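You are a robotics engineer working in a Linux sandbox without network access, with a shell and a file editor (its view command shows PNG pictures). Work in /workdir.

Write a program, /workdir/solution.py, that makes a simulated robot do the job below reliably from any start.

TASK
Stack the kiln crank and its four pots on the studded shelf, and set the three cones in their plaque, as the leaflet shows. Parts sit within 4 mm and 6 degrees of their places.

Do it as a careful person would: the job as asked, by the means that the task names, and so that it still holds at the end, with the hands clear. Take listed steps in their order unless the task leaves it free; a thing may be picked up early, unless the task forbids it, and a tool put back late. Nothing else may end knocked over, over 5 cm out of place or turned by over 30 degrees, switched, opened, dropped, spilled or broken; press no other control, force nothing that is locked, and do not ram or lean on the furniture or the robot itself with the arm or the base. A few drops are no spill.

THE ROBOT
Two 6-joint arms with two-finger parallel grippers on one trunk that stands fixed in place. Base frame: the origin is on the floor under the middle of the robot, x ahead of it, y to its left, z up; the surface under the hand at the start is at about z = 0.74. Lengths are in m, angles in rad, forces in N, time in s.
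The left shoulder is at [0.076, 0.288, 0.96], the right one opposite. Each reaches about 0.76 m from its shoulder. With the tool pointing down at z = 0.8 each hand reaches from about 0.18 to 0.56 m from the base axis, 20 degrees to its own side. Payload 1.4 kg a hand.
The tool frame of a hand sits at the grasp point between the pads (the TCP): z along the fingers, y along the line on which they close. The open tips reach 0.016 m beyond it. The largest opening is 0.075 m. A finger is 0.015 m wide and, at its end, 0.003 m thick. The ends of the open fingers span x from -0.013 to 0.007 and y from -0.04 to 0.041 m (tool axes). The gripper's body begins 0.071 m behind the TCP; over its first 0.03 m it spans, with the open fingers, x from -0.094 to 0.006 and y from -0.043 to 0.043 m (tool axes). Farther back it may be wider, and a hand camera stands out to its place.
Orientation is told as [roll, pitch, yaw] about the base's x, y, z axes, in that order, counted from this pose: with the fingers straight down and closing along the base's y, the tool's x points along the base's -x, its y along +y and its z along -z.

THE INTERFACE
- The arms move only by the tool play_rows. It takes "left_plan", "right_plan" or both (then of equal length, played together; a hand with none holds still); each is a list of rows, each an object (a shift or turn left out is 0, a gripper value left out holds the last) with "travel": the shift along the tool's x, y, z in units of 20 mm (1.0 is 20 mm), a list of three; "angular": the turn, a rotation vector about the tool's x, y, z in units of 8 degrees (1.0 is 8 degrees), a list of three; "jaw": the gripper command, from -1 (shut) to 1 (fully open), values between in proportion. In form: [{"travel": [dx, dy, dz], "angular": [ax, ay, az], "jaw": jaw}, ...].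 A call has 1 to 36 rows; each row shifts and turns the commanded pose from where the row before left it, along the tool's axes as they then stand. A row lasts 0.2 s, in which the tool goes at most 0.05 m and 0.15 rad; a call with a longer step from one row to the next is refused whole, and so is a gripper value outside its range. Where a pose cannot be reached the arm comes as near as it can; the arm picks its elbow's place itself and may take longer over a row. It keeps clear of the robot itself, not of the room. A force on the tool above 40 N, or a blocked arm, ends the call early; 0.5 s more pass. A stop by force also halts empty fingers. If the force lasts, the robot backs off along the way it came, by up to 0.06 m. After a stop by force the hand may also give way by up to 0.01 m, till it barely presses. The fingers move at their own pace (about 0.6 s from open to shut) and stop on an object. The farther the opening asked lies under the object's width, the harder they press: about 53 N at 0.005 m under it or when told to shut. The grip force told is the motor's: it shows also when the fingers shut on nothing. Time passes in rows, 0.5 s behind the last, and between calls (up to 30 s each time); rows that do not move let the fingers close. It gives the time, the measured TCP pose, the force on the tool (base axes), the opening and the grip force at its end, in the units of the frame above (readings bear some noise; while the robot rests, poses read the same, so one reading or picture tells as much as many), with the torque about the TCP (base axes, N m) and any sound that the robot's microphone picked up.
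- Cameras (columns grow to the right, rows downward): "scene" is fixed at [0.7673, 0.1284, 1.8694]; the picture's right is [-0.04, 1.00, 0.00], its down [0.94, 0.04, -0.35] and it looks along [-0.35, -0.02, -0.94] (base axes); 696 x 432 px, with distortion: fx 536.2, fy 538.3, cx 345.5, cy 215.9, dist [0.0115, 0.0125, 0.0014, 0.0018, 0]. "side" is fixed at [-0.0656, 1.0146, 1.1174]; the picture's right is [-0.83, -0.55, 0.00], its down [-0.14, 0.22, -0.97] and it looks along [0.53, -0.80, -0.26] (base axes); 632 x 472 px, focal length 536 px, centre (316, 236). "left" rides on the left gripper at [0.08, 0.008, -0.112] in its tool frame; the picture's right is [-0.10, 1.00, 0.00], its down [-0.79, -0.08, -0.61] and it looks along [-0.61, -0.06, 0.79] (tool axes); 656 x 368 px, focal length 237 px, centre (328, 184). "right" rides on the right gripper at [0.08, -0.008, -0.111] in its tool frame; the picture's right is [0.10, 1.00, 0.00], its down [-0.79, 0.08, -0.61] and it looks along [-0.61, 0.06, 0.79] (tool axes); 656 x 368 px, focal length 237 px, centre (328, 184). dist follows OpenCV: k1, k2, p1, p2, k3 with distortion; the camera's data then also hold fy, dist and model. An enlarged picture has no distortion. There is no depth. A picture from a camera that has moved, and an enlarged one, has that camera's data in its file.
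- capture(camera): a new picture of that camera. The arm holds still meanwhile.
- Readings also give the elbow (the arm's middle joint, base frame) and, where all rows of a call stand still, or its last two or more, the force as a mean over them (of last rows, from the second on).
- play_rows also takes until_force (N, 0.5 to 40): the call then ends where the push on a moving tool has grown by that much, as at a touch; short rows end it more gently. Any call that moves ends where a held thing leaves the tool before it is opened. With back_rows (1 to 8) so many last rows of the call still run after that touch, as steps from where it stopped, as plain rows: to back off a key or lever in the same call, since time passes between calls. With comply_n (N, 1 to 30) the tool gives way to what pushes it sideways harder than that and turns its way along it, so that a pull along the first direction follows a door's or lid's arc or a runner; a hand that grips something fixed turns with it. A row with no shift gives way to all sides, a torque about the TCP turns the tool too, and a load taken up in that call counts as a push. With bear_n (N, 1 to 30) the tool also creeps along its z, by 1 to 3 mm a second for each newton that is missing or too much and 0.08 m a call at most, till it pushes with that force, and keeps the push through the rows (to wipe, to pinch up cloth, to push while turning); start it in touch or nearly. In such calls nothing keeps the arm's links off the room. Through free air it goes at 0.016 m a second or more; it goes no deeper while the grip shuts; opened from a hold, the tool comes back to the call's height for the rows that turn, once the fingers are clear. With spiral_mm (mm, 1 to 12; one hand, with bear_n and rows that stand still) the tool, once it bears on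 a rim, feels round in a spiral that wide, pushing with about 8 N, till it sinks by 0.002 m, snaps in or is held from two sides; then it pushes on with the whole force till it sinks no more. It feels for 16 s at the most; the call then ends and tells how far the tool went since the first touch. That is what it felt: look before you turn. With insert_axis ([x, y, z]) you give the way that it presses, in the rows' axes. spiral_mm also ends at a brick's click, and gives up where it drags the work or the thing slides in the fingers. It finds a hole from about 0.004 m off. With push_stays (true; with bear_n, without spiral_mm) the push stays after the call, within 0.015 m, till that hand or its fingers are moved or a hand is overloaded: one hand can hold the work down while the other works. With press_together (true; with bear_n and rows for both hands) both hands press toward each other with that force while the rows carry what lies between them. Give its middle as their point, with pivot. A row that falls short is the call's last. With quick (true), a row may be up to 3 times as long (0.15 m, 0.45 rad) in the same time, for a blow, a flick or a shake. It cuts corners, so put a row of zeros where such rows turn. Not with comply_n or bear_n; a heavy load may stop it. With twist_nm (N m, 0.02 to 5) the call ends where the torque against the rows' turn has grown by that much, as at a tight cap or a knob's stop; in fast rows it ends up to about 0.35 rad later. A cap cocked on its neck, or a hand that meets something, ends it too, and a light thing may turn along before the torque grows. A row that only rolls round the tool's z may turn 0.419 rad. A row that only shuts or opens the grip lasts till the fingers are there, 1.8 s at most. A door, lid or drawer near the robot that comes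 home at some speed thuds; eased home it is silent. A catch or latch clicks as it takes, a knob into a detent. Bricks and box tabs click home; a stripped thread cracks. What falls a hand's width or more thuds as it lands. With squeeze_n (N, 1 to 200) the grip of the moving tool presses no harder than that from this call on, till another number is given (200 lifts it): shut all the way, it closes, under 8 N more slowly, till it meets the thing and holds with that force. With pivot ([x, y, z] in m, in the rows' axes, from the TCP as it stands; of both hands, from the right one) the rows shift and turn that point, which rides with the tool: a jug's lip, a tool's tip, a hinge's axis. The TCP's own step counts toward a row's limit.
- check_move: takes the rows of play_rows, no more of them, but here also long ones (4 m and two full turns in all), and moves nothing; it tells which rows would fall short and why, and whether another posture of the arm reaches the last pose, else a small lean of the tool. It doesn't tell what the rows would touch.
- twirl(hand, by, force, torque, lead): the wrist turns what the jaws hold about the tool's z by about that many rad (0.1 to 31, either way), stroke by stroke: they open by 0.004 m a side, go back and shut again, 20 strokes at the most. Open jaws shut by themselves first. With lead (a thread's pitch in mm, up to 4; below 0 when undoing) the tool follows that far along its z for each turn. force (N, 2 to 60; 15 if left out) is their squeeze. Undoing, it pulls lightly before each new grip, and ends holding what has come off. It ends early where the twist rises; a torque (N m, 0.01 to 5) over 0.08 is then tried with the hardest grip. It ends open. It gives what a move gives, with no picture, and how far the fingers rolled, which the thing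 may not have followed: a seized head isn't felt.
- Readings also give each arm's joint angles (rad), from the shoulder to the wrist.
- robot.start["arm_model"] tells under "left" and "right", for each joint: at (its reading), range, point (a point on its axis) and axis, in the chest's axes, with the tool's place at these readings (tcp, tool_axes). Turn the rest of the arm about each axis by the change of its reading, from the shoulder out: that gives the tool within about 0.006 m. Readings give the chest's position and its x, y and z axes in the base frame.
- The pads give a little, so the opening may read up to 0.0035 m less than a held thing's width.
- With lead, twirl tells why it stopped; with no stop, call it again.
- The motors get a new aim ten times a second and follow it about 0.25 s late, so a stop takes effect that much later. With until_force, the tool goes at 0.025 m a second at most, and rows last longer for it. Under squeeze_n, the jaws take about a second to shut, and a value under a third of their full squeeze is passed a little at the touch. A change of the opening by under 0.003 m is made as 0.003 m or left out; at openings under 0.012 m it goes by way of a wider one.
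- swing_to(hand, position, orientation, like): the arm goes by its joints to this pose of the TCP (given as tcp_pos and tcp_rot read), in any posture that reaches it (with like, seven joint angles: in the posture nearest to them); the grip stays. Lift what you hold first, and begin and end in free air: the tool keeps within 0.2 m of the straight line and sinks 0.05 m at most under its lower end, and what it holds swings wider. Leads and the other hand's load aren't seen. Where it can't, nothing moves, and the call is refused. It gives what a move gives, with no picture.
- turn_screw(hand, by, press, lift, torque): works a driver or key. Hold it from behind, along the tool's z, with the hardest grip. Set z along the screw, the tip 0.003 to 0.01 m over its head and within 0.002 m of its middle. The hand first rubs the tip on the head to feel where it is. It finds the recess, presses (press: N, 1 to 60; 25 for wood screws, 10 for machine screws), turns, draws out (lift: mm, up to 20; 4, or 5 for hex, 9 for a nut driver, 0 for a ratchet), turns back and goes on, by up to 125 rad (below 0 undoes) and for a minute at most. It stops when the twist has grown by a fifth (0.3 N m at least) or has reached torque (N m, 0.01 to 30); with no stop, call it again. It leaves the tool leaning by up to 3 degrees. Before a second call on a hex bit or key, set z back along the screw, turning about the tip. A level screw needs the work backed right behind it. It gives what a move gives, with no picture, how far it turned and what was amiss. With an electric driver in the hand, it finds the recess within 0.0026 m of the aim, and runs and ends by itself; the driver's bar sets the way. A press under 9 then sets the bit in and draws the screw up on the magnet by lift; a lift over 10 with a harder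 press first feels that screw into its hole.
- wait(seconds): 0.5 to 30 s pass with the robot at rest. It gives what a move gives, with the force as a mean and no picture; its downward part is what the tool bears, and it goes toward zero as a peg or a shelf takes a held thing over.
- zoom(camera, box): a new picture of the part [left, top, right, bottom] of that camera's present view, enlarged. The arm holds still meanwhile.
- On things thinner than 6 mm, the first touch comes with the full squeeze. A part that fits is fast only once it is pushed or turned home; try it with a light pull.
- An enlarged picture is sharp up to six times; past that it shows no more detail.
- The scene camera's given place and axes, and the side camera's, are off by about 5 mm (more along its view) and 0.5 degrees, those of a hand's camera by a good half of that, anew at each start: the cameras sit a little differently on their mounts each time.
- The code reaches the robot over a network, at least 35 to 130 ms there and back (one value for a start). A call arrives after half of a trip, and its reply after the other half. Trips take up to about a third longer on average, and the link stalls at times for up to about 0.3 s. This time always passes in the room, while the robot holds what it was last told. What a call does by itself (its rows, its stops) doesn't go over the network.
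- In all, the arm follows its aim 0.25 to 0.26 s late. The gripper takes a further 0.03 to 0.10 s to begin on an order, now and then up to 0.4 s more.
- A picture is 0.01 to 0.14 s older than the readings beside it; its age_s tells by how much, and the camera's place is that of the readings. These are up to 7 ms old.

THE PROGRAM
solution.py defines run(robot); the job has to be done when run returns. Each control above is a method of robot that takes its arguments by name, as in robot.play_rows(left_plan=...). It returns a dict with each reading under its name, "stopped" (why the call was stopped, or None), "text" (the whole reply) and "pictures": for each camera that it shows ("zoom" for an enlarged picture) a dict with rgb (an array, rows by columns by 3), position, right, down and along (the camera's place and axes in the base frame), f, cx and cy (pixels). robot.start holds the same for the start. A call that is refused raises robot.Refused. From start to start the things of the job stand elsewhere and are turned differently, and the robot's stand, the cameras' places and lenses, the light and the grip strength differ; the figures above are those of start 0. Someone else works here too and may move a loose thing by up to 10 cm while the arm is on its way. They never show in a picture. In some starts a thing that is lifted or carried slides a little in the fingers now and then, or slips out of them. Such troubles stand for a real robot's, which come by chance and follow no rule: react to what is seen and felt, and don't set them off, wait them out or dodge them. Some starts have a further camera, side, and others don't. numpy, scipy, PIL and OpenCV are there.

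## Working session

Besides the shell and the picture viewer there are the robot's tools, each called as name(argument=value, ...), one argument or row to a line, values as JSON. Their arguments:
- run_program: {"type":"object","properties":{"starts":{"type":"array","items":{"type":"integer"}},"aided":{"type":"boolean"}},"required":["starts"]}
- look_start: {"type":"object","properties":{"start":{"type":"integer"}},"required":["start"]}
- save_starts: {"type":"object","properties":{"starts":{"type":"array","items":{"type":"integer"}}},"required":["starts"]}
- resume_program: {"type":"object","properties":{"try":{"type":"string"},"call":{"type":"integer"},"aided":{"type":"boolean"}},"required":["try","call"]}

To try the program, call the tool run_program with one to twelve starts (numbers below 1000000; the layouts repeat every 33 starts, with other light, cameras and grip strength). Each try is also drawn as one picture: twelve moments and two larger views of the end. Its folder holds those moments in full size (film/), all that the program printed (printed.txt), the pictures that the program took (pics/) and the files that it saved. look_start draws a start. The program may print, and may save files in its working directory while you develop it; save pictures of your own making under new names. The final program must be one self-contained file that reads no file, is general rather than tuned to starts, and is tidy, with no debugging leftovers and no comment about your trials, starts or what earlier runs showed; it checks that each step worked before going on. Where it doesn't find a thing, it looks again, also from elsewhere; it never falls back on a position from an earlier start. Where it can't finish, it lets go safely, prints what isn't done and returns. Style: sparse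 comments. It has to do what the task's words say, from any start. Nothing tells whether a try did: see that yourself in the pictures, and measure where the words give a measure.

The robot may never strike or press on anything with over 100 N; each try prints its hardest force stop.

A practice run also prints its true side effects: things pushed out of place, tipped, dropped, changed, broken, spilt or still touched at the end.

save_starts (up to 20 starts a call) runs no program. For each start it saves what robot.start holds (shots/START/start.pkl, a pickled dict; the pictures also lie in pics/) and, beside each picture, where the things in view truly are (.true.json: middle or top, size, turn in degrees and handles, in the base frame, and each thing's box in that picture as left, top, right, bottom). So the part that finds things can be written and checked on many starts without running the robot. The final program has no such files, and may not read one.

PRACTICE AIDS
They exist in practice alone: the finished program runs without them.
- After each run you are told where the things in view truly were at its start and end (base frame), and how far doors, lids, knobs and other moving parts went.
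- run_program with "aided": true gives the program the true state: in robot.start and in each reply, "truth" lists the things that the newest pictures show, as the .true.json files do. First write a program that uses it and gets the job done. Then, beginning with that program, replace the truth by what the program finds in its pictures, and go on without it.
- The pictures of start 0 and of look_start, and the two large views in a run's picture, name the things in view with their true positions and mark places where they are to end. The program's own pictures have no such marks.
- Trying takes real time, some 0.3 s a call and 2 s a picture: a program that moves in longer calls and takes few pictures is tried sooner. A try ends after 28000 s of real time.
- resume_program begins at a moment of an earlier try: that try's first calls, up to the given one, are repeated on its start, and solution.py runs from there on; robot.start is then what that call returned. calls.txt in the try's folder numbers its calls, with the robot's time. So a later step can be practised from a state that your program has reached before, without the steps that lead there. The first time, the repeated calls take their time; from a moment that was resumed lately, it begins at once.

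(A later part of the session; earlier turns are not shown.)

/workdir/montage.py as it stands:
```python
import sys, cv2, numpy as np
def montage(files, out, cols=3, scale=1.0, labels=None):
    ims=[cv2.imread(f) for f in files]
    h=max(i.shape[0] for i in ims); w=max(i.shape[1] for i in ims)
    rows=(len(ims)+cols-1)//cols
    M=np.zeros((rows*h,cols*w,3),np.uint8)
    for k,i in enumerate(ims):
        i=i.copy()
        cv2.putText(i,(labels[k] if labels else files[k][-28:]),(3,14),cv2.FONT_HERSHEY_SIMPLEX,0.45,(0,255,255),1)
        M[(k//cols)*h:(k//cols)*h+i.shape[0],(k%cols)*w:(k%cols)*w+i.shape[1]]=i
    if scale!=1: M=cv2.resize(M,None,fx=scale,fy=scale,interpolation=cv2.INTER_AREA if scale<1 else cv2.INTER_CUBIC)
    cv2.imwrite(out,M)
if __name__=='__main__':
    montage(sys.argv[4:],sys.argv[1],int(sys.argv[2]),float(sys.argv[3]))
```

```bash
cd /workdir; cat src/find.py src/room.py src/plan.py
```

```text
from vision import *

# Log red/green, log blue/green and log green, all against the table's: middles and spreads.
TINTS = {
    'table': ((0.0, 0.0, -0.15), (0.09, 0.08, 0.45)),
    'shelf': ((0.28, -0.26, 0.25), (0.06, 0.07, 0.3)),
    'setter': ((0.41, -0.49, 0.1), (0.06, 0.09, 0.35)),
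    'plaque': ((0.33, -0.38, 0.1), (0.06, 0.08, 0.35)),
    'rack': ((0.35, -0.43, 0.15), (0.06, 0.09, 0.35)),
    'blue': ((0.14, -0.09, 0.15), (0.05, 0.05, 0.3)),
    'green': ((0.19, -0.29, 0.1), (0.05, 0.07, 0.35)),
    'pink': ((0.33, -0.18, 0.15), (0.06, 0.06, 0.35)),
    'yellow': ((0.3, -0.46, 0.05), (0.06, 0.1, 0.4)),
    'short': ((0.3, -0.33, -0.65), (0.07, 0.11, 0.55)),
    'tall': ((0.74, -0.87, -0.8), (0.13, 0.3, 0.55)),
    'red': ((1.15, -0.65, -1.1), (0.3, 0.25, 0.7)),
    'teal': ((-0.55, -0.3, -0.7), (0.35, 0.2, 0.7)),
    'purple': ((0.7, 0.25, -1.1), (0.3, 0.25, 0.7)),
}
COUNTS = {'shelf': 1, 'setter': 3, 'rack': 1, 'plaque': 1, 'pink': 1, 'green': 1, 'yellow': 1, 'blue': 1, 'tall': 3,
          'short': 6}
POTS, PILLARS, CONES = ('blue', 'pink', 'green', 'yellow'), ('tall', 'short'), ('red', 'teal', 'purple')
PERIODS = {'shelf': 2 * math.pi, 'rack': 2 * math.pi, 'plaque': 2 * math.pi, 'setter': 2 * math.pi / 3,
           **dict.fromkeys(CONES, 2 * math.pi / 3)}
PROBES = {
    'shelf': lifted(np.vstack([[0, 0], oblong(0.09, 0.103, (0, -0.022)), polygon(0.09, 8, 0, (0, -0.022))]), 0.016),
    'setter': lifted(np.vstack([[0, 0]] + [polygon(r, 3, THIRDS[0]) for r in (0.04, 0.058, 0.083)]
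                               + [polygon(0.022, 3, -THIRDS[0])]), PLATE),
    'plaque': lifted(np.vstack([oblong(0.014, 0.009), oblong(0.04, 0.01)]), 0.0153),
    'rack': lifted(np.vstack([oblong(0.018, 0.015), oblong(0.05, 0.015), oblong(0.05, 0.005)]), 0.0156),
    'blue': lifted(polygon(0.0248, 12), 0.056),
    'pink': lifted(polygon(0.0258, 12), 0.03),
    'green': lifted(polygon(0.0258, 12), 0.03),
    'yellow': lifted(polygon(0.0235, 12), 0.038),
    'tall': np.vstack([lifted(polygon(0.008, 3, 20 * z), z) for z in (0.008, 0.035, 0.066)] + [[0, 0, 0.085]]),
    'short': np.vstack([lifted(polygon(0.008, 3, 30 * z), z) for z in (0.008, 0.022, 0.036)] + [[0, 0, 0.055]]),
    **dict.fromkeys(CONES, np.outer([0.02, 0.028, 0.036, 0.044, 0.052], UP)),
}


def likeness(view, kind, pts):
    """How much the picture has the colour of this kind at these points."""
    uv = view.project(pts)
    middle, spread = TINTS[kind]
    far = (((lookup(view.tint(), uv) - np.float32(middle)) / np.float32(spread)) ** 2).sum(-1)
    return np.exp(-0.35 * far) * view.inside(uv, 0) * ((pts - view.eye.p) @ view.eye.R[:, 2] > 0.02)


def spots_in(area, step):
    xs, ys = (np.arange(a, b, step) for a, b in area)
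    return np.stack(np.meshgrid(xs, ys, indexing='ij'), -1).reshape(-1, 2)


def find_corner(view):
    """The table's near edge and right edge."""
    xs, ys = np.arange(0.05, 0.85, 0.002), np.arange(-0.7, 0.7, 0.002)
    pts = np.stack(np.broadcast_arrays(xs[:, None], ys[None], TABLE), -1)
    top = likeness(view, 'table', pts)

    def edge(field, ticks):
        step = np.maximum(field[8:] - field[:-8], 0) * (1 - field[:-8])
        return ticks[4 + np.convolve(step.mean(1), np.hanning(9), 'same').argmax()]

    near = edge(top[xs < 0.5][:, ys > -0.3], xs)
    return np.array([near, edge(top[(xs > near) & (xs < near + 0.6)][:, ys < -0.15].T, ys)])


def proposals(view, kind, area, rest, count):
    """The likeliest places and turns by colour alone; rest is the part's pose on a level at the origin."""
    period = PERIODS.get(kind, 0) if rest.R[2, 2] > 0.9 else 2 * math.pi
    probes, size = rest.at(PROBES[kind]), SHAPES[kind].radius
    step = 0.0025 if size < 0.04 else 0.005
    spots = lifted(spots_in(area, step), 0.0)
    if period:
        hub = probes.mean(0) * UP + lifted(polygon(0.012, 4), 0.0) * (size > 0.04)
        spots = spots[likeness(view, kind, spots[:, None] + hub).max(1) > 0.2]
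    yaws = np.arange(0, period, 0.13) if period else [0.0]
    scores = np.array([likeness(view, kind, spots[:, None] + probes @ rz(a).T).mean(1) for a in yaws])
    best, turn, found = scores.max(0), scores.argmax(0), []
    while len(found) < count and len(best) and best.max() > 0.25:
        k = best.argmax()
        found.append(rest.copy(spots[k] + rz(yaws[turn[k]]) @ rest.p, rz(yaws[turn[k]]) @ rest.R))
        best[np.linalg.norm(spots - spots[k], axis=1) < max(0.6 * size, 0.012)] = 0
    return found


def judge(view, body, others, span=0.008):
    """Fits a body standing on a level to one view; returns how well its edges and colour agree."""
    turns = body.kind in PERIODS or body.R[2, 2] < 0.9
    pixel = np.linalg.norm(body.p - view.eye.p) / view.f
    gap = max(2.0, 0.002 / pixel)
    fit = Fit([view], [body], {body: spread_of(0.01, turn=0.15 * turns)}, spread_of(), others, gap=gap)
    if not fit.traces:
        return 0.0
    step = max(0.0015, pixel)
    turn = (0.12, min(0.04, step / body.shape.radius)) if turns else 0
    fit.sweep(body, grid((span, step), (span, step), 0, 0, 0, turn), min(step / pixel, 4))
    share, count = fit.settle((4, 3, 2)).support()
    tint = np.sort(likeness(view, body.kind, body.at(PROBES[body.kind])))
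    return share * count / (count + 2) * min(1.0, 0.3 + 1.4 * tint[len(tint) // 4:].mean())


def overlap(a, b):
    """Whether two bodies would stand in each other."""
    def enters(one, other):
        pts = other.local(one.at(np.vstack([PROBES[one.kind], [0, 0, 0.005]])))
        return min(s.depth(pts).min() for s in other.shape.solids) < -0.002

    return enters(a, b) or enters(b, a)


def search(view, kind, area, others, count=1, rest=None):
    """Sightings of a kind in an area, best first, as (score, body)."""
    rest = rest or Body(kind, SHAPES[kind], TABLE * UP)
    found = []
    for body in proposals(view, kind, area, rest, 2 * count + 4):
        if any(overlap(body, b) for b in others if b.kind in PROBES):
            continue
        options = [body]
        if kind in ('shelf', 'rack', 'plaque') or rest.R[2, 2] < 0.9:
            middle = body.at((0, -0.0222 * (kind == 'shelf'), body.shape.height / 2))
            for a in (1, 2, 3) if kind == 'shelf' else (2,):
                turn = rz(a * math.pi / 2)
                options.append(body.copy(middle + turn @ (body.p - middle), turn @ body.R))
        span = 0.018 if kind == 'shelf' else 0.008
        found.append(max(((judge(view, b, others, span), b) for b in options), key=lambda f: f[0]))
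    kept = []
    for score, body in sorted(found, key=lambda f: -f[0]):
        if not any(overlap(body, b) for b in others + [b for _, b in kept] if b.kind in PROBES):
            kept.append((score, body))
    return kept
from find import *
from arm import *
import heapq

BENCH = np.array([0.42, 1.08])
NO_MARGIN = 0.02


def block(xs, ys, zs):
    return np.array([(x, y, z) for x in xs for y in ys for z in zs], float)


# What stands round the work, from the table's near right corner.
FURNITURE = [
    block((0.03, 0.4), (-0.8, -0.05), (0.3, 1.09)),
    block((0.35, 1.0), (-0.8, -0.035), (0.3, 1.2)),
    block((0.412, 0.7), (0.08, 0.57), (0.7, 1.035)),
    np.array([(x, y, z) for y in (0.52, 1.02) for x, z in ((0.375, 0.7), (0.55, 1.025), (0.8, 1.025), (0.8, 0.7))]),
    block((0.3, 1.0), (1.1, 1.8), (0.3, 0.92)),
]
TRUNK = [block((-0.15, 0.168), (-0.44, 0.44), (0.76, 0.866)), block((-0.08, 0.03), (-0.05, 0.05), (0.8, 1.8))]


class Room:
    """What is known of the table, and the ways of an arm through it."""

    def __init__(self, corner):
        self.bodies = []
        self.furnish(corner)

    def furnish(self, corner):
        self.corner = np.array(corner)
        self.area = np.c_[self.corner, self.corner + BENCH]
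        self.fixed = [Solid(f + np.r_[self.corner, 0]) for f in FURNITURE] + [Solid(f) for f in TRUNK]

    def all(self, *kinds):
        return [b for b in self.bodies if b.kind in kinds]

    def one(self, kind):
        return next(iter(self.all(kind)), None)

    def on_table(self, pts, border):
        return ((pts[..., :2] > self.area[:, 0] + border) & (pts[..., :2] < self.area[:, 1] - border)).all(-1)

    def gaps(self, balls, skip=(), other=None):
        """For sets of balls (set, ball, 4), the gap to each obstacle near by, as rows."""
        flat, rows = balls.reshape(-1, 4).astype(np.float32), []
        pts, radii = flat[:, :3], flat[:, 3]
        low, high = (np.ascontiguousarray(pts.T) + s * (radii + NO_MARGIN) for s in (-1, 1))

        def near(a, b):
            return np.flatnonzero(((low < b[:, None].astype(np.float32)) & (high > a[:, None].astype(np.float32))).all(0))

        def add(found, gap):
            row = np.full(len(flat), NO_MARGIN, np.float32)
            row[found] = gap - radii[found]
            rows.append(row.reshape(len(balls), -1).min(1))

        for solid in self.fixed:
            found = near(solid.corners.min(0), solid.corners.max(0))
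            add(found, solid.depth(pts[found]))
        for body in self.bodies:
            corners = body.at(body.shape.corners)
            found = near(corners.min(0), corners.max(0)) if body not in skip else ()
            if len(found):
                local = body.local(pts[found])
                add(found, np.min([s.depth(local) for s in body.shape.solids], 0))
        if other is not None:
            theirs = other.balls(other.q[None], OPEN)[1][0]
            theirs = theirs[theirs[:, 3] > 0.012]
            found = near(theirs[:, :3].min(0) - 0.08, theirs[:, :3].max(0) + 0.08)
            add(found, (cdist(pts[found], theirs[:, :3]) - theirs[:, 3]).min(1) - 0.025)
        return np.array(rows)

    def sweep_gaps(self, arm, path, width, other):
        """Tool places and least gaps along joint waypoints, with what the arm holds."""
        pts, balls = arm.balls(np.array(path), width, loaded=True)
        gap = self.gaps(balls, [arm.held], other).min(0)
        gap = np.minimum(gap, (balls[..., 2] - balls[..., 3]).min(1) - TABLE)
        return pts, np.minimum(gap, own_gap(arm.hand, balls))

    def route(self, arm, goal, other, margin=0.015):
        """Joint waypoints from where the arm stands to a goal, kept over the table when it carries something."""
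        width = max(arm.width, arm.opening)
        nodes = [arm.q, goal] + arm.detours(arm.q) + arm.detours(goal) + arm.havens()
        at, gap = self.sweep_gaps(arm, nodes, width, other)
        ends = np.minimum(gap[:2], margin) - 0.002
        carried = arm.held is not None
        border = min(0.0, *((p[:2] - self.corner).min() - 0.01 for p in at[:2]))

        def length(i, j):
            high = max(at[i, 2], at[j, 2]) - max(at[0, 2], at[1, 2])
            return np.linalg.norm(at[i] - at[j]) + 0.1 * np.linalg.norm(nodes[i] - nodes[j]) + 0.03 + carried * max(high, 0)

        def free(i, j):
            n = 2 + int(max(np.linalg.norm(at[i] - at[j]) / 0.01, np.abs(nodes[i] - nodes[j]).max() / 0.05))
            pts, gaps = self.sweep_gaps(arm, np.linspace(nodes[i], nodes[j], n), width, other)
            need = (ends + 0.2 * cdist(pts, at[:2])).min(1)
            return (gaps >= np.minimum(need, margin)).all() and (not carried or self.on_table(pts, border).all())

        usable = [0, 1] + [k for k in range(2, len(nodes)) if gap[k] > ends.min()]
        queue, done = [(0.0, 0.0, [0])], set()
        while queue:
            _, cost, way = heapq.heappop(queue)
            if way[-1] in done or (len(way) > 1 and not free(*way[-2:])):
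                continue
            if way[-1] == 1:
                return [nodes[k] for k in way[1:]]
            done.add(way[-1])
            for k in set(usable) - done:
                step = cost + length(way[-1], k)
                heapq.heappush(queue, (step + (length(k, 1) if k != 1 else 0), step, way + [k]))
        return None
from room import *

WIDTHS = {'blue': 0.0535, 'pink': 0.0555, 'green': 0.0555, 'yellow': 0.0555, 'tall': 0.0246, 'short': 0.0246,
          'setter': 0.022, 'plaque': 0.03, **dict.fromkeys(CONES, 0.0095)}
SQUEEZES = {'setter': 45, 'plaque': 30, **dict.fromkeys(POTS + PILLARS, 30), **dict.fromkeys(CONES, 20)}
TILTS = np.radians([-20, -10, 0, 10, 20, 28, 35, 41, 47, 53, 59, 65])
REGRASP = 2.5
TIPS = np.array([[0.006, 0, 0.0163], [-0.007, 0, 0.0155], [-0.013, 0, 0.01]])


class Grasp:
    """The tool's pose in a part's frame, with the pad's point put on the part's point."""

    def __init__(self, kind, point, yaw, tilt, floor, cost=0.0, pad=(-0.002, 0, 0.004), width=None, room=0.018):
        self.R, self.point = tool_rot(yaw, tilt), np.array(point, float)
        self.p = self.point - self.R @ pad
        self.p[2] = max(self.p[2], floor - (TIPS @ self.R[2]).min())
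        self.width, self.squeeze = width or WIDTHS[kind], SQUEEZES[kind]
        self.opening = min(self.width + room, OPEN)
        self.cost = cost + 0.6 * (wrap(tilt) - 0.2) ** 2


def grasps_for(kind, tilts=TILTS):
    out = []
    for t in tilts:
        if kind in POTS:
            z = {'blue': 0.038, 'yellow': 0.0235}.get(kind, 0.017)
            out += [Grasp(kind, (0, 0, z), 0, t, 0.005, cost, room=room) for room, cost in ((0.02, 0), (0.011, 0.8))]
        elif kind in PILLARS:
            body = SHAPES[kind].height - 0.0204
            out += [Grasp(kind, (0, 0, body - 0.014), 0, t, 0.005, cost, room=room) for room, cost in ((0.02, 0), (0.011, 0.8))]
            out.append(Grasp(kind, (0, 0, body + 0.009), 0, t, body + 0.002, 2.5, (-0.001, 0, 0.009), 0.0108))
        elif kind == 'setter':
            out += [Grasp(kind, (0, 0.044, 0.006), yaw, t, 0.002, cost, (-0.002, 0, 0.011))
                    for yaw, cost in ((-math.pi / 2, 0), (math.pi / 2, 0.2))]
        elif kind == 'plaque':
            out += [Grasp(kind, (x, 0, 0.009), yaw, t, 0.0035, 15 * abs(x), (-0.002, 0, 0.009), room=0.013)
                    for yaw in (0, math.pi) for x in (-0.022, 0, 0.022)]
        else:
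            out += [Grasp(kind, (0, -0.0015, z), yaw, t, 0.016, cost, room=0.012)
                    for yaw in (0, math.pi) for z, cost in ((0.032, 0), (0.042, 0.4))]
    return out


GRASPS = {kind: grasps_for(kind) for kind in WIDTHS}


def spins_of(body):
    """Turns about a part's own axis that leave it looking the same."""
    return np.arange(0, 2 * math.pi - 0.01, PERIODS.get(body.kind, math.pi / 12))


class Stance:
    """One arm's pose at a part that stands somewhere, for one grasp."""

    def __init__(self, arm, grasp, spin, cost):
        self.arm, self.grasp, self.spin, self.cost = arm, grasp, spin, cost

    def tool_at(self, body):
        turned = body.R @ rz(self.spin)
        return body.p + turned @ self.grasp.p, turned @ self.grasp.R


def strain(q):
    """How awkward postures are."""
    tight = np.maximum(0.3 - np.minimum(q - LOW, HIGH - q), 0) / 0.2
    straight = np.maximum(0.9 - q[..., 2] + BEND, 0) / 0.4
    return (tight ** 2).sum(-1) + straight ** 2 + 0.5 * q[..., 4] ** 2 + 0.12 * q[..., 5] ** 2


def stances(room, arm, other, body, grasps, rise, skip):
    """For each grasp the best stance at a part, from which the hand can also rise that far."""
    if not grasps:
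        return {}
    spins, heights = spins_of(body), np.linspace(0, rise, 2 + int(rise / 0.025))
    which, spin = (a.ravel() for a in np.meshgrid(np.arange(len(grasps)), spins))
    turned = body.R @ rz(spin)
    p = body.p + (turned @ np.array([g.p for g in grasps])[which, :, None])[..., 0]
    R = turned @ np.array([g.R for g in grasps])[which]
    q = arm.rough_joints(p + heights[:, None, None] * UP, R)
    left = np.flatnonzero((within(q, 0.05) & (q[..., 2] > BEND + 0.28)).all(0) & (np.abs(R[:, 2, 1]) < 0.55))
    cost, crowding, widths = strain(q).max(0), np.zeros(len(p)), np.array([g.opening for g in grasps])[which]
    for level in q:
        if len(left) == 0:
            return {}
        balls = arm.balls(level[left], widths[left])[1]
        gaps = np.vstack([room.gaps(balls, skip, other), own_gap(arm.hand, balls)])
        crowding[left] = np.maximum(crowding[left], ((np.maximum(0.012 - gaps, 0) / 0.006) ** 2).sum(0))
        left = left[(gaps.min(0) > 0.0012) & ((balls[..., 2] - balls[..., 3]).min(1) > TABLE)]
        left = left[np.argsort((cost + crowding)[left])]
        left = left[np.tril(which[left] == which[left, None]).sum(1) <= 5]
    return {grasps[which[k]]: Stance(arm, grasps[which[k]], spin[k], cost[k] + crowding[k]) for k in left[::-1]}


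class Move:
    """One carry of a part by one arm."""

    def __init__(self, body, take, give, goal):
        self.body, self.take, self.give, self.goal = body, take, give, goal
        self.cost = take.cost + give.cost + take.grasp.cost


def best_move(body, takes, gives, goal):
    moves = [Move(body, takes[g], gives[g], goal) for g in takes if g in gives]
    return min(moves, key=lambda m: m.cost, default=None)


def rise_for(body):
    """How far a part is lifted before it is carried off."""
    return 0.03 if body.kind in ('setter', 'plaque') else 0.04


def free_spots(room, body, toward):
    """Clear places on the table for a part, the handiest first."""
    upright = Body(body.kind, body.shape, (0, 0, 0), rz(body.yaw) if body.R[2, 2] > 0.9 else np.eye(3))
    spots = lifted(spots_in(room.area, 0.0125), TABLE)
    spots = spots[room.on_table(spots, body.shape.radius + 0.018)]
    rim = np.vstack([np.zeros(2), polygon(body.shape.radius, 10), polygon(body.shape.radius / 2, 5)])
    spare = np.zeros(len(spots))
    for extra in (0.012, 0.024, 0.036):
        balls = np.dstack([spots[:, None] + lifted(rim, 0.008), np.full((len(spots), len(rim)), extra)])
        spare += room.gaps(balls, [body]).min(0) > 0
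    cost = toward(spots) - 0.03 * spare
    chosen = []
    for k in np.argsort(cost):
        if spare[k] and all(np.linalg.norm(spots[k] - c.p) > 0.035 for c in chosen):
            chosen.append(upright.copy(spots[k]))
            if len(chosen) == 14:
                break
    return chosen


def plan_move(room, arms, bodies, goal, rise):
    """The next carry that brings one of these like parts to a goal: straight there, or to a spot on the table."""
    kind = bodies[0].kind
    pairs = [(arms[0], arms[1]), (arms[1], arms[0])]
    gives = {a: stances(room, a, None, goal, GRASPS[kind], rise, [b for b in bodies if np.linalg.norm(b.p - goal.p) < 0.02])
             for a, _ in pairs}
    takes = {(b, a): stances(room, a, None, b, GRASPS[kind], rise_for(b), [b]) for b in bodies for a, _ in pairs}
    direct = [best_move(b, take, gives[a], goal) for (b, a), take in takes.items()]
    best = min(filter(None, direct), key=lambda m: m.cost, default=None)
    ends = {a: min(s.cost + s.grasp.cost for s in give.values()) for a, give in gives.items() if give}
    starts = {key: min(s.cost + s.grasp.cost for s in take.values()) for key, take in takes.items() if take}
    if not ends or not starts:
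        return best
    last = min(ends, key=ends.get)
    body, first = min(starts, key=lambda key: starts[key] + 0.3 * (key[1] is not last))
    least, total = starts[body, first] + ends[last] + REGRASP, best.cost if best else np.inf

    def reach(spots):
        return np.max([np.abs(np.linalg.norm((spots - arm_root(a.hand))[:, :2], axis=1) - 0.35) for a in (first, last)], 0)

    for spot in free_spots(room, body, reach) if least < total else ():
        put = best_move(body, takes[body, first], stances(room, first, None, spot, list(takes[body, first]), 0.04, [body]), spot)
        again = put and best_move(body, stances(room, last, None, spot, list(gives[last]), 0.04, [body]), gives[last], goal)
        if again and put.cost + again.cost + REGRASP < total:
            best, total = put, put.cost + again.cost + REGRASP
        if total < least + 1.0:
            break
    return best
```

```bash
cd /workdir; cat plantest.py maps.py truth.py devlib.py exp3.py exp4.py det1.py
```

```text
from maps import *
import time
def seats(room):
    sh=room.one('shelf'); z=0.016; out=[]
    for pot,pil in(('blue','tall'),('pink','short'),('green','short')):
        out.append((pot,sh.at([0,0,z]),0.03))
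        for st in sorted(STUDS,key=lambda s:-np.linalg.norm(sh.at(s)-arm_root('left'))): out.append((pil,sh.at(st+z*UP),0.035))
        z+=0.07 if pil=='tall' else 0.04; out.append(('setter',sh.at([0,0,z]),0.045)); z+=0.012
    out.append(('yellow',sh.at([0,0,z]),0.03)); out.append(('plaque',sh.at([0,-0.1025,0.016]),0.03))
    for k,x in(('red',-1),('teal',0),('purple',1)): out.append((k,sh.at([x*0.028,-0.1005,0.021]),0.035))
    return [(Body(k,SHAPES[k],p,sh.R),r) for k,p,r in out]
for s in map(int,sys.argv[1:]):
    class Rb: start=start(s)
    arms=[Arm(Rb,'left'),Arm(Rb,'right')]; c,B=full_map(s); room=Room(c); room.bodies=B; done=[]; msg=''; t=time.time(); n=0
    for goal,rise in seats(room):
        for i in range(3):
            m=plan_move(room,arms,[b for b in room.all(goal.kind) if b not in done],goal,rise)
            if m is None:
                b=[b for b in room.all(goal.kind) if b not in done][0]; msg+=' **%s(g%d)'%(goal.kind,sum(len(stances(room,a,None,goal,GRASPS[goal.kind],rise,[])) for a in arms)); b.p,b.R=goal.p,goal.R; done.append(b); break
            n+=1; m.body.p,m.body.R=m.goal.p,m.goal.R; g=m.take.grasp
            if m.cost>5: msg+=' %s%s%s%d%s:%.0f+%.0f'%(goal.kind[:2],'' if m.goal is goal else '>',m.take.arm.hand[0].upper(),round(math.degrees(math.acos(-g.R[2,2]))),'p'*(g.width==0.0108),m.take.cost,m.give.cost)
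            if m.goal is goal: done.append(m.body); break
        else: msg+=' LOOP'+goal.kind
    print(s,n,'%.0fs'%(time.time()-t),msg,flush=True)
# full offline maps: truth + detections (made-up places for what was hidden)
from truth import *
from plan import *
def full_map(s):
    c,D=pickle.load(open(f'tmp/det{s}.pkl','rb')); B=truth(s); sh=[b for b in B if b.kind=='shelf'][0]
    if s==18: c=np.array([0.332,-0.288])+0*c; c=np.array([0.182,-0.488])+np.round((sh.p[:2]-[0.266,0.538]-[0.182,-0.488])/0.05)*0.05
    rng=np.random.default_rng(s)
    for k,home in(('rack',(0.09,0.34)),('plaque',(0.06,0.55)),('yellow',(0.12,0.12))):
        d=[Body(kk,SHAPES[kk],p,R) for kk,p,R in D if kk==k]
        def ok(b):
            W=b.at(b.shape.cover[:,:3]); return all(min(so.depth(o.local(W)).min() for so in o.shape.solids)>0.008 for o in B) and (W[:,:2]>c+0.005).all()
        while not d or not ok(d[0]): d=[Body(k,SHAPES[k],np.r_[c+home+rng.normal(0,0.05,2),TABLE],rz(-1.57+rng.normal(0,0.2) if k=='rack' else rng.uniform(0,6.3)))]
        B+=d[:1]
    rack=[b for b in B if b.kind=='rack'][0]
    B+=[Body(k,SHAPES[k],rack.at([x,0.002,0.005]),rack.R) for k,x in(('red',0.036),('purple',0),('teal',-0.036))]
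    return c,B
from devlib import *
from viz import *
import json
NAMES={'studded kiln shelf':'shelf','blue sake cup':'blue','tall crank pillar':'tall','short crank pillar':'short','three-armed setter':'setter','pink ramekin':'pink','green ramekin':'green'}
def bodies_of(things):
    out=[]
    for t in things:
        k=NAMES.get(t['name'])
        if not k: continue
        R=rz(np.radians(t['yaw'])); p=np.array(t['centre'],float); p[2]=TABLE
        p=p+R@{'shelf':[0,0.0222,0],'setter':[0,-0.018,0]}.get(k,[0,0,0]); out.append(Body(k,SHAPES[k],p,R))
    return out
def truth(s):
    seen={}
    for c in('scene','side','left','right'):
        try:
            for t in json.load(open(f'shots/{s}/pics/000_{c}.true.json'))['things']: seen[(t['name'],tuple(t['centre']))]=t
        except FileNotFoundError: pass
    return bodies_of(seen.values())
def undist(p,k=1):
    p=dict(p)
    K=np.array([[p['f'],0,p['cx']-0.5],[0,p.get('fy',p['f']),p['cy']-0.5],[0,0,1]]); K2=np.array([[p['f']*k,0,p['cx']*k-0.5],[0,p['f']*k,p['cy']*k-0.5],[0,0,1]]); h,w=p['rgb'].shape[:2]
    m=cv2.initUndistortRectifyMap(K,np.array(p.get('dist',[0]*5),float),None,K2,(int(w*k),int(h*k)),cv2.CV_32FC1)
    p['rgb']=cv2.remap(p['rgb'],*m,cv2.INTER_CUBIC); p['f']*=k; p['cx']*=k; p['cy']*=k
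    return p
def start(s): return pickle.load(open(f'shots/{s}/start.pkl','rb'))
if __name__=='__main__':
    print(json.load(open('shots/3/pics/000_scene.true.json'))['things'][1])
    E={}
    for s in range(33):
        B=truth(s); p=undist(start(s)['pictures']['scene'],2); v=View(p,eye_of(p)); F=Fit([v],B,{},spread_of(0.008,0.012,0.012,0.012))
        F.sweep(v.eye,grid(0,0,(0.02,0.02),(0.03,0.0025),(0.03,0.0025),(0.03,0.015)),3); F.settle((6,4,4,3,2)); E[s]=(v.eye.p,v.eye.R); print(s,len(B),(F.twist(v.eye)*1000).round(0),'%.2f'%F.support()[0],end='\n' if s%2 else ' | ')
    pickle.dump(E,open('tmp/eyes.pkl','wb'))
import sys,pickle,time; sys.path.insert(0,'/workdir/src')
from kin import *
np.set_printoptions(precision=4,suppress=True,linewidth=200)
class Rec:
    def __init__(s,robot):
        s.r=robot; s.log=[]; s.start=robot.start; s.Refused=robot.Refused; s.last=robot.start
        s.cmd={h:(np.array(s.start[h+'_tcp_pos']),read_rot(s.start[h+'_tcp_rot'])) for h in SIDE}
    def call(s,name,tag=None,**kw):
        r=getattr(s.r,name)(**kw)
        rr={k:v for k,v in r.items() if k!='pictures'}
        rr['pictures']={c:{k:v for k,v in p.items() if k!='rgb'} for c,p in r.get('pictures',{}).items()}
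        if 'time' in r: s.last=r
        s.log.append(dict(name=name,tag=tag,kw=kw,reply=rr,cmd=dict(s.cmd),last={k:v for k,v in s.last.items() if k!='pictures'}))
        return r
    def pose(s,h): return np.array(s.last[h+'_tcp_pos']),read_rot(s.last[h+'_tcp_rot'])
    def rows(s,h,p,R,n=None,v=0.04,w=0.12,jaw=None):
        p0,R0_=s.cmd[h]; dv=log(R0_.T@R)
        n=n or max(1,int(np.ceil(max(np.linalg.norm(p-p0)/v,np.linalg.norm(dv)/w))))
        rows=[];Rc=R0_
        for i in range(n):
            row=dict(travel=(Rc.T@(p-p0)/n/0.02).tolist(),angular=(np.degrees(dv/n)/8).tolist())
            if jaw is not None: row['jaw']=jaw
            rows.append(row); Rc=Rc@exp(dv/n)
        s.cmd[h]=(np.array(p,float),R)
        return rows
    def go(s,h,p,R,tag=None,n=None,v=0.04,jaw=None,hold=0,**kw):
        rows=s.rows(h,np.array(p,float),R,n=n,v=v,jaw=jaw)+[{}]*hold
        return s.call('play_rows',tag,**{h+'_plan':rows},**kw)
    def err(s,h):
        p,R=s.pose(h); pc,Rc=s.cmd[h]
        return (p-pc)*1000,np.degrees(log(R@Rc.T))
    def pic(s,cam,name,box=None):
        r=s.call('zoom',name,camera=cam,box=box) if box else s.call('capture',name,camera=cam)
        p=r['pictures']['zoom' if box else cam]
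        cv2.imwrite(name+'.png',p['rgb'][:,:,::-1]); return p
    def save(s): pickle.dump(s.log,open('log.pkl','wb'))
def project(p,X):
    d=np.atleast_2d(X)-p['position']; z=d@p['along']
    return np.c_[p['cx']+p['f']*(d@p['right'])/z,p['cy']+p['f']*(d@p['down'])/z]
def joint_go(r,h,q,tag=None,jaw=None,step=0.1):
    q0=ik(h,*r.cmd[h]); n=max(1,int(np.ceil(np.abs(q-q0).max()/step)))
    rows=[]
    for i in range(1,n+1): rows+=r.rows(h,*fk(h,q0+(q-q0)*i/n),jaw=jaw)
    for i in range(0,len(rows),36): x=r.call('play_rows',tag,**{h+'_plan':rows[i:i+36]})
    return x
def park(r,h):
    s=SIDE[h]; p=arm_root(h)+rz(s*1.3)@np.array([0.2,0,0.08])
    joint_go(r,h,ik(h,p,tool_rot(s*1.3)))
def zoom_at(r,cam,X,name,k=6,ref=None):
    p=ref or r.start['pictures'][cam]; H,W=r.start['pictures'][cam]['rgb'].shape[:2]
    u,v=project(p,X)[0]; w,hh=W/k,H/k
    l=int(np.clip(u-w/2,0,W-w)); t=int(np.clip(v-hh/2,0,H-hh))
    return r.pic(cam,name,[l,t,int(l+w),int(t+hh)])
import sys; sys.path.insert(0,'/workdir'); sys.path.insert(0,'/workdir/src')
from devlib import Rec,project,zoom_at
from arm import *
import pickle
class Tap:
    def __init__(s,robot): s.rec=Rec(robot); s.start=robot.start; s.Refused=robot.Refused
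    def __getattr__(s,n): return lambda **kw: s.rec.call(n,**kw)
def gripper_mask(w):
    s=Shape(); s.line((0,0,0),(0,0,0.002))
    for sg in (1,-1):
        s.solids.append(Solid([(x,sg*(w/2+y),z) for x,y,z in [(-0.009,0,0.016),(0.006,0,0.016),(-0.009,0.003,0.016),(0.006,0.003,0.016),(0.008,0,-0.06),(0.008,0.03,-0.06),(-0.075,0,-0.06),(-0.075,0.03,-0.06)]]))
    s.prism(oblong(0.05,0.055,(-0.044,0)),-0.11,-0.056)
    return s.done()
def world():
    DIM=pickle.load(open('/workdir/tmp/dim.pkl','rb'))
    MK=dict(shelf=make_shelf,tall=make_pillar,short=make_pillar,setter=make_setter,blue=make_pot,pink=make_pot,green=make_pot,yellow=make_bowl,plaque=make_holder,rack=make_holder,cone=make_cone)
    SH={k:MK[k](**DIM[k]) for k in DIM}
    M,_,_=pickle.load(open('/workdir/tmp/map0.pkl','rb')); return [Body(k,SH[k],p,R) for k,p,R in M]
f=open('out.txt','w')
states={}
def look(t,a,B,name,wide=False):
    pic=t.rec.pic(a.hand,name); eye,root,J=a.expect(); v=View(pic,eye); G=Body('gripper',gripper_mask(a.width),*a.tool())
    F=Fit([v],B,{},root,[G],[G],gap=3)
    if wide:
        F.sweep(eye,grid(0,0,0,(0.12,0.02),(0.12,0.02),(0.12,0.02)),6)
    F.sweep(eye,grid((0.008,0.008),(0.008,0.008),(0.008,0.008),(0.04,0.01),(0.04,0.01),(0.04,0.01)),3)
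    F.settle((8,6,5,4,3,3,2,2)); a.learn(J,root,F.twist(eye),F.covariance(eye))
    print(name,(F.twist(eye)*1000).round(1),F.support(),file=f); note(a,name)
def note(a,name): e=a.eye(); states[name]=dict(tool=a.tool(),eye=(e.p,e.R),links=a.links(a.q),width=a.width,hand=a.hand)
def go(a,p,R,**kw):
    q=a.joints(np.array(p,float),R); assert q is not None and (q>LOW).all() and (q<HIGH).all(),(p,q)
    ok=a.play([q],**kw)
    if not ok: print('stopped',p,file=f)
def close(t,a,X,name,k=3):
    e=a.eye(); ref=dict(position=e.p,right=e.R[:,0],down=e.R[:,1],along=e.R[:,2],f=237.3,cx=328,cy=184)
    zoom_at(t.rec,a.hand,X,name,k,ref); note(a,name)
def run(robot):
    t=Tap(robot); B=world(); L,Rr=Arm(t,'left'),Arm(t,'right'); K={b.kind:b for b in B}
    try:
        look(t,L,B,'L0',True); look(t,Rr,B,'R0',True)
        go(L,[0.42,0.25,0.9],tool_rot(0.6,0.1)); look(t,L,B,'L1')
        go(L,[0.5,0.15,0.9],tool_rot(-0.8,0.4)); look(t,L,B,'L2')
        # gripper views
        for i,(R,w) in enumerate([(tool_rot(0,np.pi/2-0.2),0.075),(tool_rot(0,np.pi/2-0.2)@rz(1.57),0.075),(tool_rot(0,np.pi/2-0.2)@rz(-1.57),0.02),(tool_rot(0,np.pi/2-0.2),0.02)]):
            go(L,[0.6,0.3,1.0],R,width=w,hold=3); c=np.array([0.5,0.3,1.03])
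            zoom_at(t.rec,'scene',c,'gs%d'%i,2.0); zoom_at(t.rec,'side',c,'gd%d'%i,1.8); note(L,'gs%d'%i)
        for i,w in enumerate((0.075,0.05,0.025,0.0)):
            go(L,[0.4,0.5,0.88],tool_rot(0.5),width=w,hold=4); t.rec.pic('left','f%d'%i,[218,100,438,224]); note(L,'f%d'%i)
        # furniture
        go(L,[0.38,0.1,1.1],tool_rot(-1.2,0.5),width=0.075); t.rec.pic('left','fu0'); note(L,'fu0')
        go(L,[0.5,0.15,1.1],tool_rot(-1.5,0.6)); t.rec.pic('left','fu1'); note(L,'fu1')
        go(L,[0.45,0.3,1.05],tool_rot(0,0.6)); t.rec.pic('left','fu2'); note(L,'fu2')
        go(L,[0.25,0.1,1.05],tool_rot(-1.2,0.3)); t.rec.pic('left','fu3'); note(L,'fu3')
        # close-ups
        go(L,[0.33,0.2,0.9],tool_rot(-0.3,0.1)); go(L,[0.35,0.2,0.82],tool_rot(-0.3,0.1)); look(t,L,B,'L3'); close(t,L,K['plaque'].p,'plaque0')
        go(L,[0.35,0.24,0.82],tool_rot(-1.3,0.3)); look(t,L,B,'L4'); close(t,L,K['plaque'].p,'plaque1')
        go(L,[0.45,0.24,0.9],tool_rot(0,0.3)); st=K['shelf'].at(STUDS[1]+[0,0,0.02])
        go(L,st+[0,0,0.04],tool_rot(-0.2,0.5)); look(t,L,B,'L5'); close(t,L,st,'stud',6)
        go(L,[0.4,0.35,0.95],tool_rot(0,0.2))
        go(Rr,[0.36,-0.1,0.92],tool_rot(0.9,0.2)); look(t,Rr,B,'R1')
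        go(Rr,[0.45,-0.2,0.92],tool_rot(-0.2,0.3)); look(t,Rr,B,'R2')
        y=K['yellow'].p; go(Rr,[0.36,-0.27,0.92],tool_rot(0.2,0.4)); go(Rr,[0.36,-0.28,0.86],tool_rot(0.0,0.6)); look(t,Rr,B,'R3'); close(t,Rr,y+[0,0,0.02],'yellow',3)
        go(Rr,[0.33,-0.2,0.93],tool_rot(0.3,0.4))
        go(Rr,[0.31,-0.02,0.9],tool_rot(0.3,0.5)); go(Rr,[0.31,-0.02,0.85],tool_rot(0.3,0.5)); look(t,Rr,B,'R4'); close(t,Rr,K['rack'].p+[0,0,0.03],'cones0',2.5)
        go(Rr,[0.3,0.02,0.88],tool_rot(1.2,0.5)); look(t,Rr,B,'R5'); close(t,Rr,K['rack'].p+[0,0,0.03],'cones1',2.5); close(t,Rr,np.array([0.306,0.093,0.78]),'pillar',4)
        zoom_at(t.rec,'side',K['rack'].p+[0,0,0.03],'cones2',6)
    finally:
        t.rec.save(); pickle.dump(states,open('states.pkl','wb')); f.close()
import sys; sys.path.insert(0,'/workdir'); sys.path.insert(0,'/workdir/src')
from exp3 import *
import exp3
exp3.gripper_mask=make_gripper
import vision
def mount(t,a):
    e=Eye(*a.lens_pose()); V=[View(t.rec.pic(a.hand,'m'+a.hand,[164,92,492,276]),e)]
    off=np.array([0,0,1.]); e.p=e.p+off
    G=Body('fingers',make_finger_edges(a.width),off); root=np.diag(SIZES[PART['mount']]); F=Fit(V,[G],{},root,gap=2)
    F.sweep(e,grid((0.01,0.001),(0.007,0.001),(0.01,0.001),0,0,0),4); F.settle((6,5,4,3,2,2))
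    J=np.eye(len(a.x))[PART['mount']]; a.learn(J,root,F.twist(e),F.covariance(e)); print('mount',F.twist(e)*1000,np.sqrt(np.diag(F.covariance(e)))*1000,F.support(),file=f)
def go(a,p,R,**kw):
    q=a.joints(np.array(p,float),R)
    if q is None or not ((q>LOW).all() and (q<HIGH).all()): print('unreachable',p,q,file=f); return
    if not a.play([q],**kw): print('stopped',p,file=f)
def run(robot):
    t=Tap(robot); B=world(); L,Rr=Arm(t,'left'),Arm(t,'right'); K={b.kind:b for b in B}
    try:
        mount(t,L); mount(t,Rr)
        look(t,L,B,'L0',True); look(t,Rr,B,'R0',True)
        go(L,[0.42,0.25,0.9],tool_rot(0.6,0.1)); look(t,L,B,'L1')
        go(L,[0.5,0.15,0.9],tool_rot(-0.8,0.4)); look(t,L,B,'L2')
        go(L,[0.33,0.2,0.9],tool_rot(-0.3,0.1)); go(L,[0.35,0.2,0.82],tool_rot(-0.3,0.1)); look(t,L,B,'L3'); close(t,L,K['plaque'].p,'plaque0')
        go(L,[0.35,0.24,0.82],tool_rot(-1.3,0.3)); look(t,L,B,'L4'); close(t,L,K['plaque'].p,'plaque1')
        go(L,[0.45,0.24,0.9],tool_rot(0,0.3)); st=K['shelf'].at(STUDS[1]+[0,0,0.02])
        go(L,st+[0,0,0.04],tool_rot(-0.2,0.5)); look(t,L,B,'L5'); close(t,L,st,'stud',6)
        go(L,[0.4,0.35,0.95],tool_rot(0,0.2)); look(t,L,B,'L6')
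        go(Rr,[0.36,-0.1,0.92],tool_rot(0.9,0.2)); look(t,Rr,B,'R1')
        go(Rr,[0.45,-0.2,0.92],tool_rot(-0.2,0.3)); look(t,Rr,B,'R2')
        y=K['yellow'].p; go(Rr,[0.36,-0.27,0.92],tool_rot(0.2,0.4)); go(Rr,[0.36,-0.28,0.86],tool_rot(0.0,0.6)); look(t,Rr,B,'R3'); close(t,Rr,y+[0,0,0.02],'yellow',3)
        go(Rr,[0.33,-0.2,0.93],tool_rot(0.3,0.4))
        go(Rr,[0.31,-0.02,0.9],tool_rot(0.3,0.5)); go(Rr,[0.31,-0.02,0.85],tool_rot(0.3,0.5)); look(t,Rr,B,'R4'); close(t,Rr,K['rack'].p+[0,0,0.03],'cones0',2.5)
        go(Rr,[0.3,0.02,0.88],tool_rot(1.2,0.5)); look(t,Rr,B,'R5'); close(t,Rr,K['rack'].p+[0,0,0.03],'cones1',2.5); close(t,Rr,np.array([0.306,0.093,0.78]),'pillar',4)
        zoom_at(t.rec,'side',K['rack'].p+[0,0,0.03],'cones2',6)
    finally:
        t.rec.save(); pickle.dump(states,open('states.pkl','wb')); f.close()
from truth import *
from find import *
import time
E=pickle.load(open('tmp/eyes.pkl','rb')); OUT={}
for s in map(int,sys.argv[1:]):
    t0=time.time(); T=truth(s); p=undist(start(s)['pictures']['scene'],2); v=View(p,Eye(*E[s])); c=find_corner(v); area=((c[0],c[0]+0.43),(c[1],c[1]+1.17)); B=[]; msg=''; lo=1;hi=0
    for k,n in COUNTS.items():
        f=search(v,k,area,B,n)
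        for i,(sc,b) in enumerate(f):
            tr=[t for t in T if t.kind==k]
            ok=any(np.linalg.norm(t.p-b.p)<0.004 and (k not in PERIODS or abs(wrap(t.yaw-b.yaw,PERIODS[k]))<0.05) for t in tr) if tr else i==0
            if ok and sc<0.6 or not ok and sc>0.45: msg+=' %s%s%.2f'%(k,'-' if ok else '!',sc)
            if ok and (tr or sc>0.45): B.append(b)
        m=n-sum(b.kind==k for b in B)
        if m: msg+=' miss:%s%d'%(k,m)
    print(s,c.round(3),(T[0].p[:2]-c).round(3),'%.0fs'%(time.time()-t0),msg); pickle.dump((c,[(b.kind,b.p,b.R) for b in B]),open(f'tmp/det{s}.pkl','wb'))
```

View /workdir/start0/pics/000_scene.png

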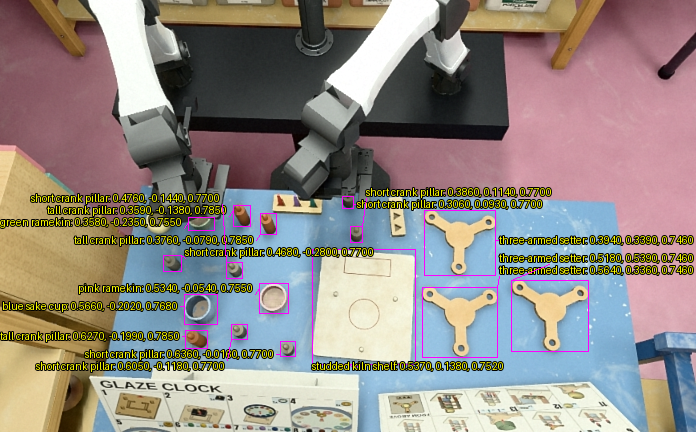

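View /workdir/tmp/leaf2.png

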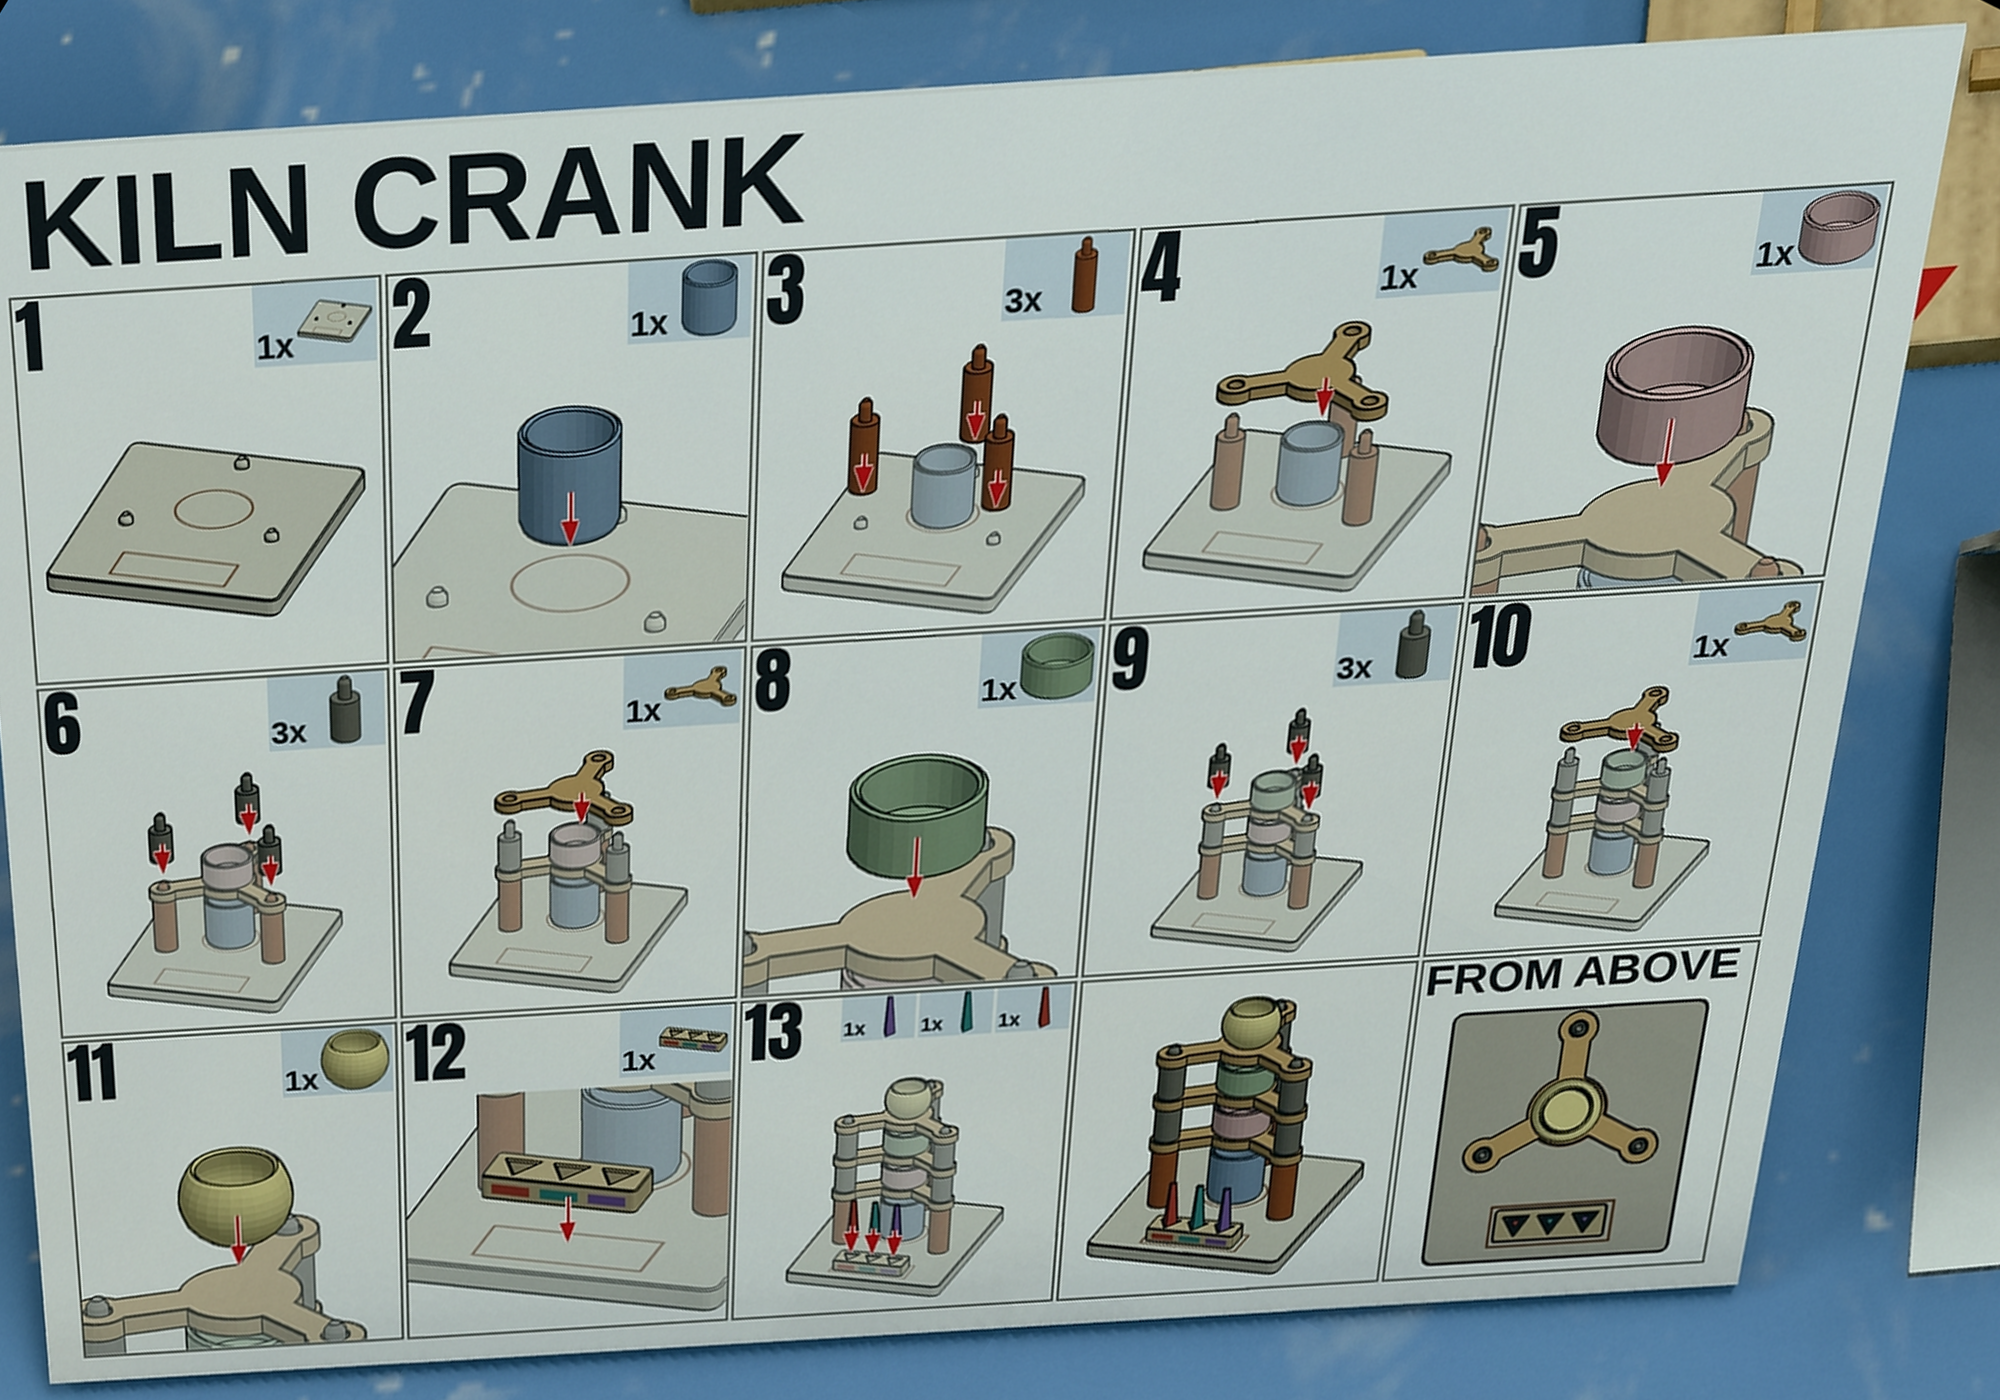

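```bash
cd /workdir; ls runs; ls runs/007_start0 | head -50; python montage.py tmp/m.png 2 1.0 runs/007_start0/gs0.png runs/007_start0/gs1.png runs/007_start0/gs2.png runs/007_start0/gs3.png; cat viz.py
```

```text
003_start19
004_start19
005_start0
006_start0
007_start0
008_start0
L0.png
L1.png
L2.png
R0.png
calls.txt
f0.png
f1.png
f2.png
f3.png
film
film.png
fu0.png
gd0.png
gd1.png
gd2.png
gd3.png
gs0.png
gs1.png
gs2.png
gs3.png
log.pkl
out.txt
pics
printed.txt
solution.py
states.pkl
import sys; sys.path.insert(0,'/workdir/src')
from vision import *
def draw(view,traces,k=2,extra=None):
    im=cv2.resize(view.rgb[:,:,::-1].clip(0,255).astype('u1'),None,fx=k,fy=k,interpolation=cv2.INTER_CUBIC)
    for t in traces:
        if t.view is not view: continue
        t.match(3); uv=t.image()[0]; ok=(np.abs(t.misses())<1.2)&(t.weight>0.4)
        for (u,v),o in zip((uv+0.5)*k-0.5,ok): cv2.circle(im,(int(round(u*8)),int(round(v*8))),6,(0,255,0) if o else (0,0,255),-1,cv2.LINE_AA,3)
    return im
def tile(ims,out,cols=2,scale=1):
    h=max(i.shape[0] for i in ims); w=max(i.shape[1] for i in ims); rows=(len(ims)+cols-1)//cols
    M=np.zeros((rows*h,cols*w,3),np.uint8)
    for k,i in enumerate(ims): M[(k//cols)*h:(k//cols)*h+i.shape[0],(k%cols)*w:(k%cols)*w+i.shape[1]]=i
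    if scale!=1: M=cv2.resize(M,None,fx=scale,fy=scale,interpolation=cv2.INTER_AREA)
    cv2.imwrite(out,M)
```

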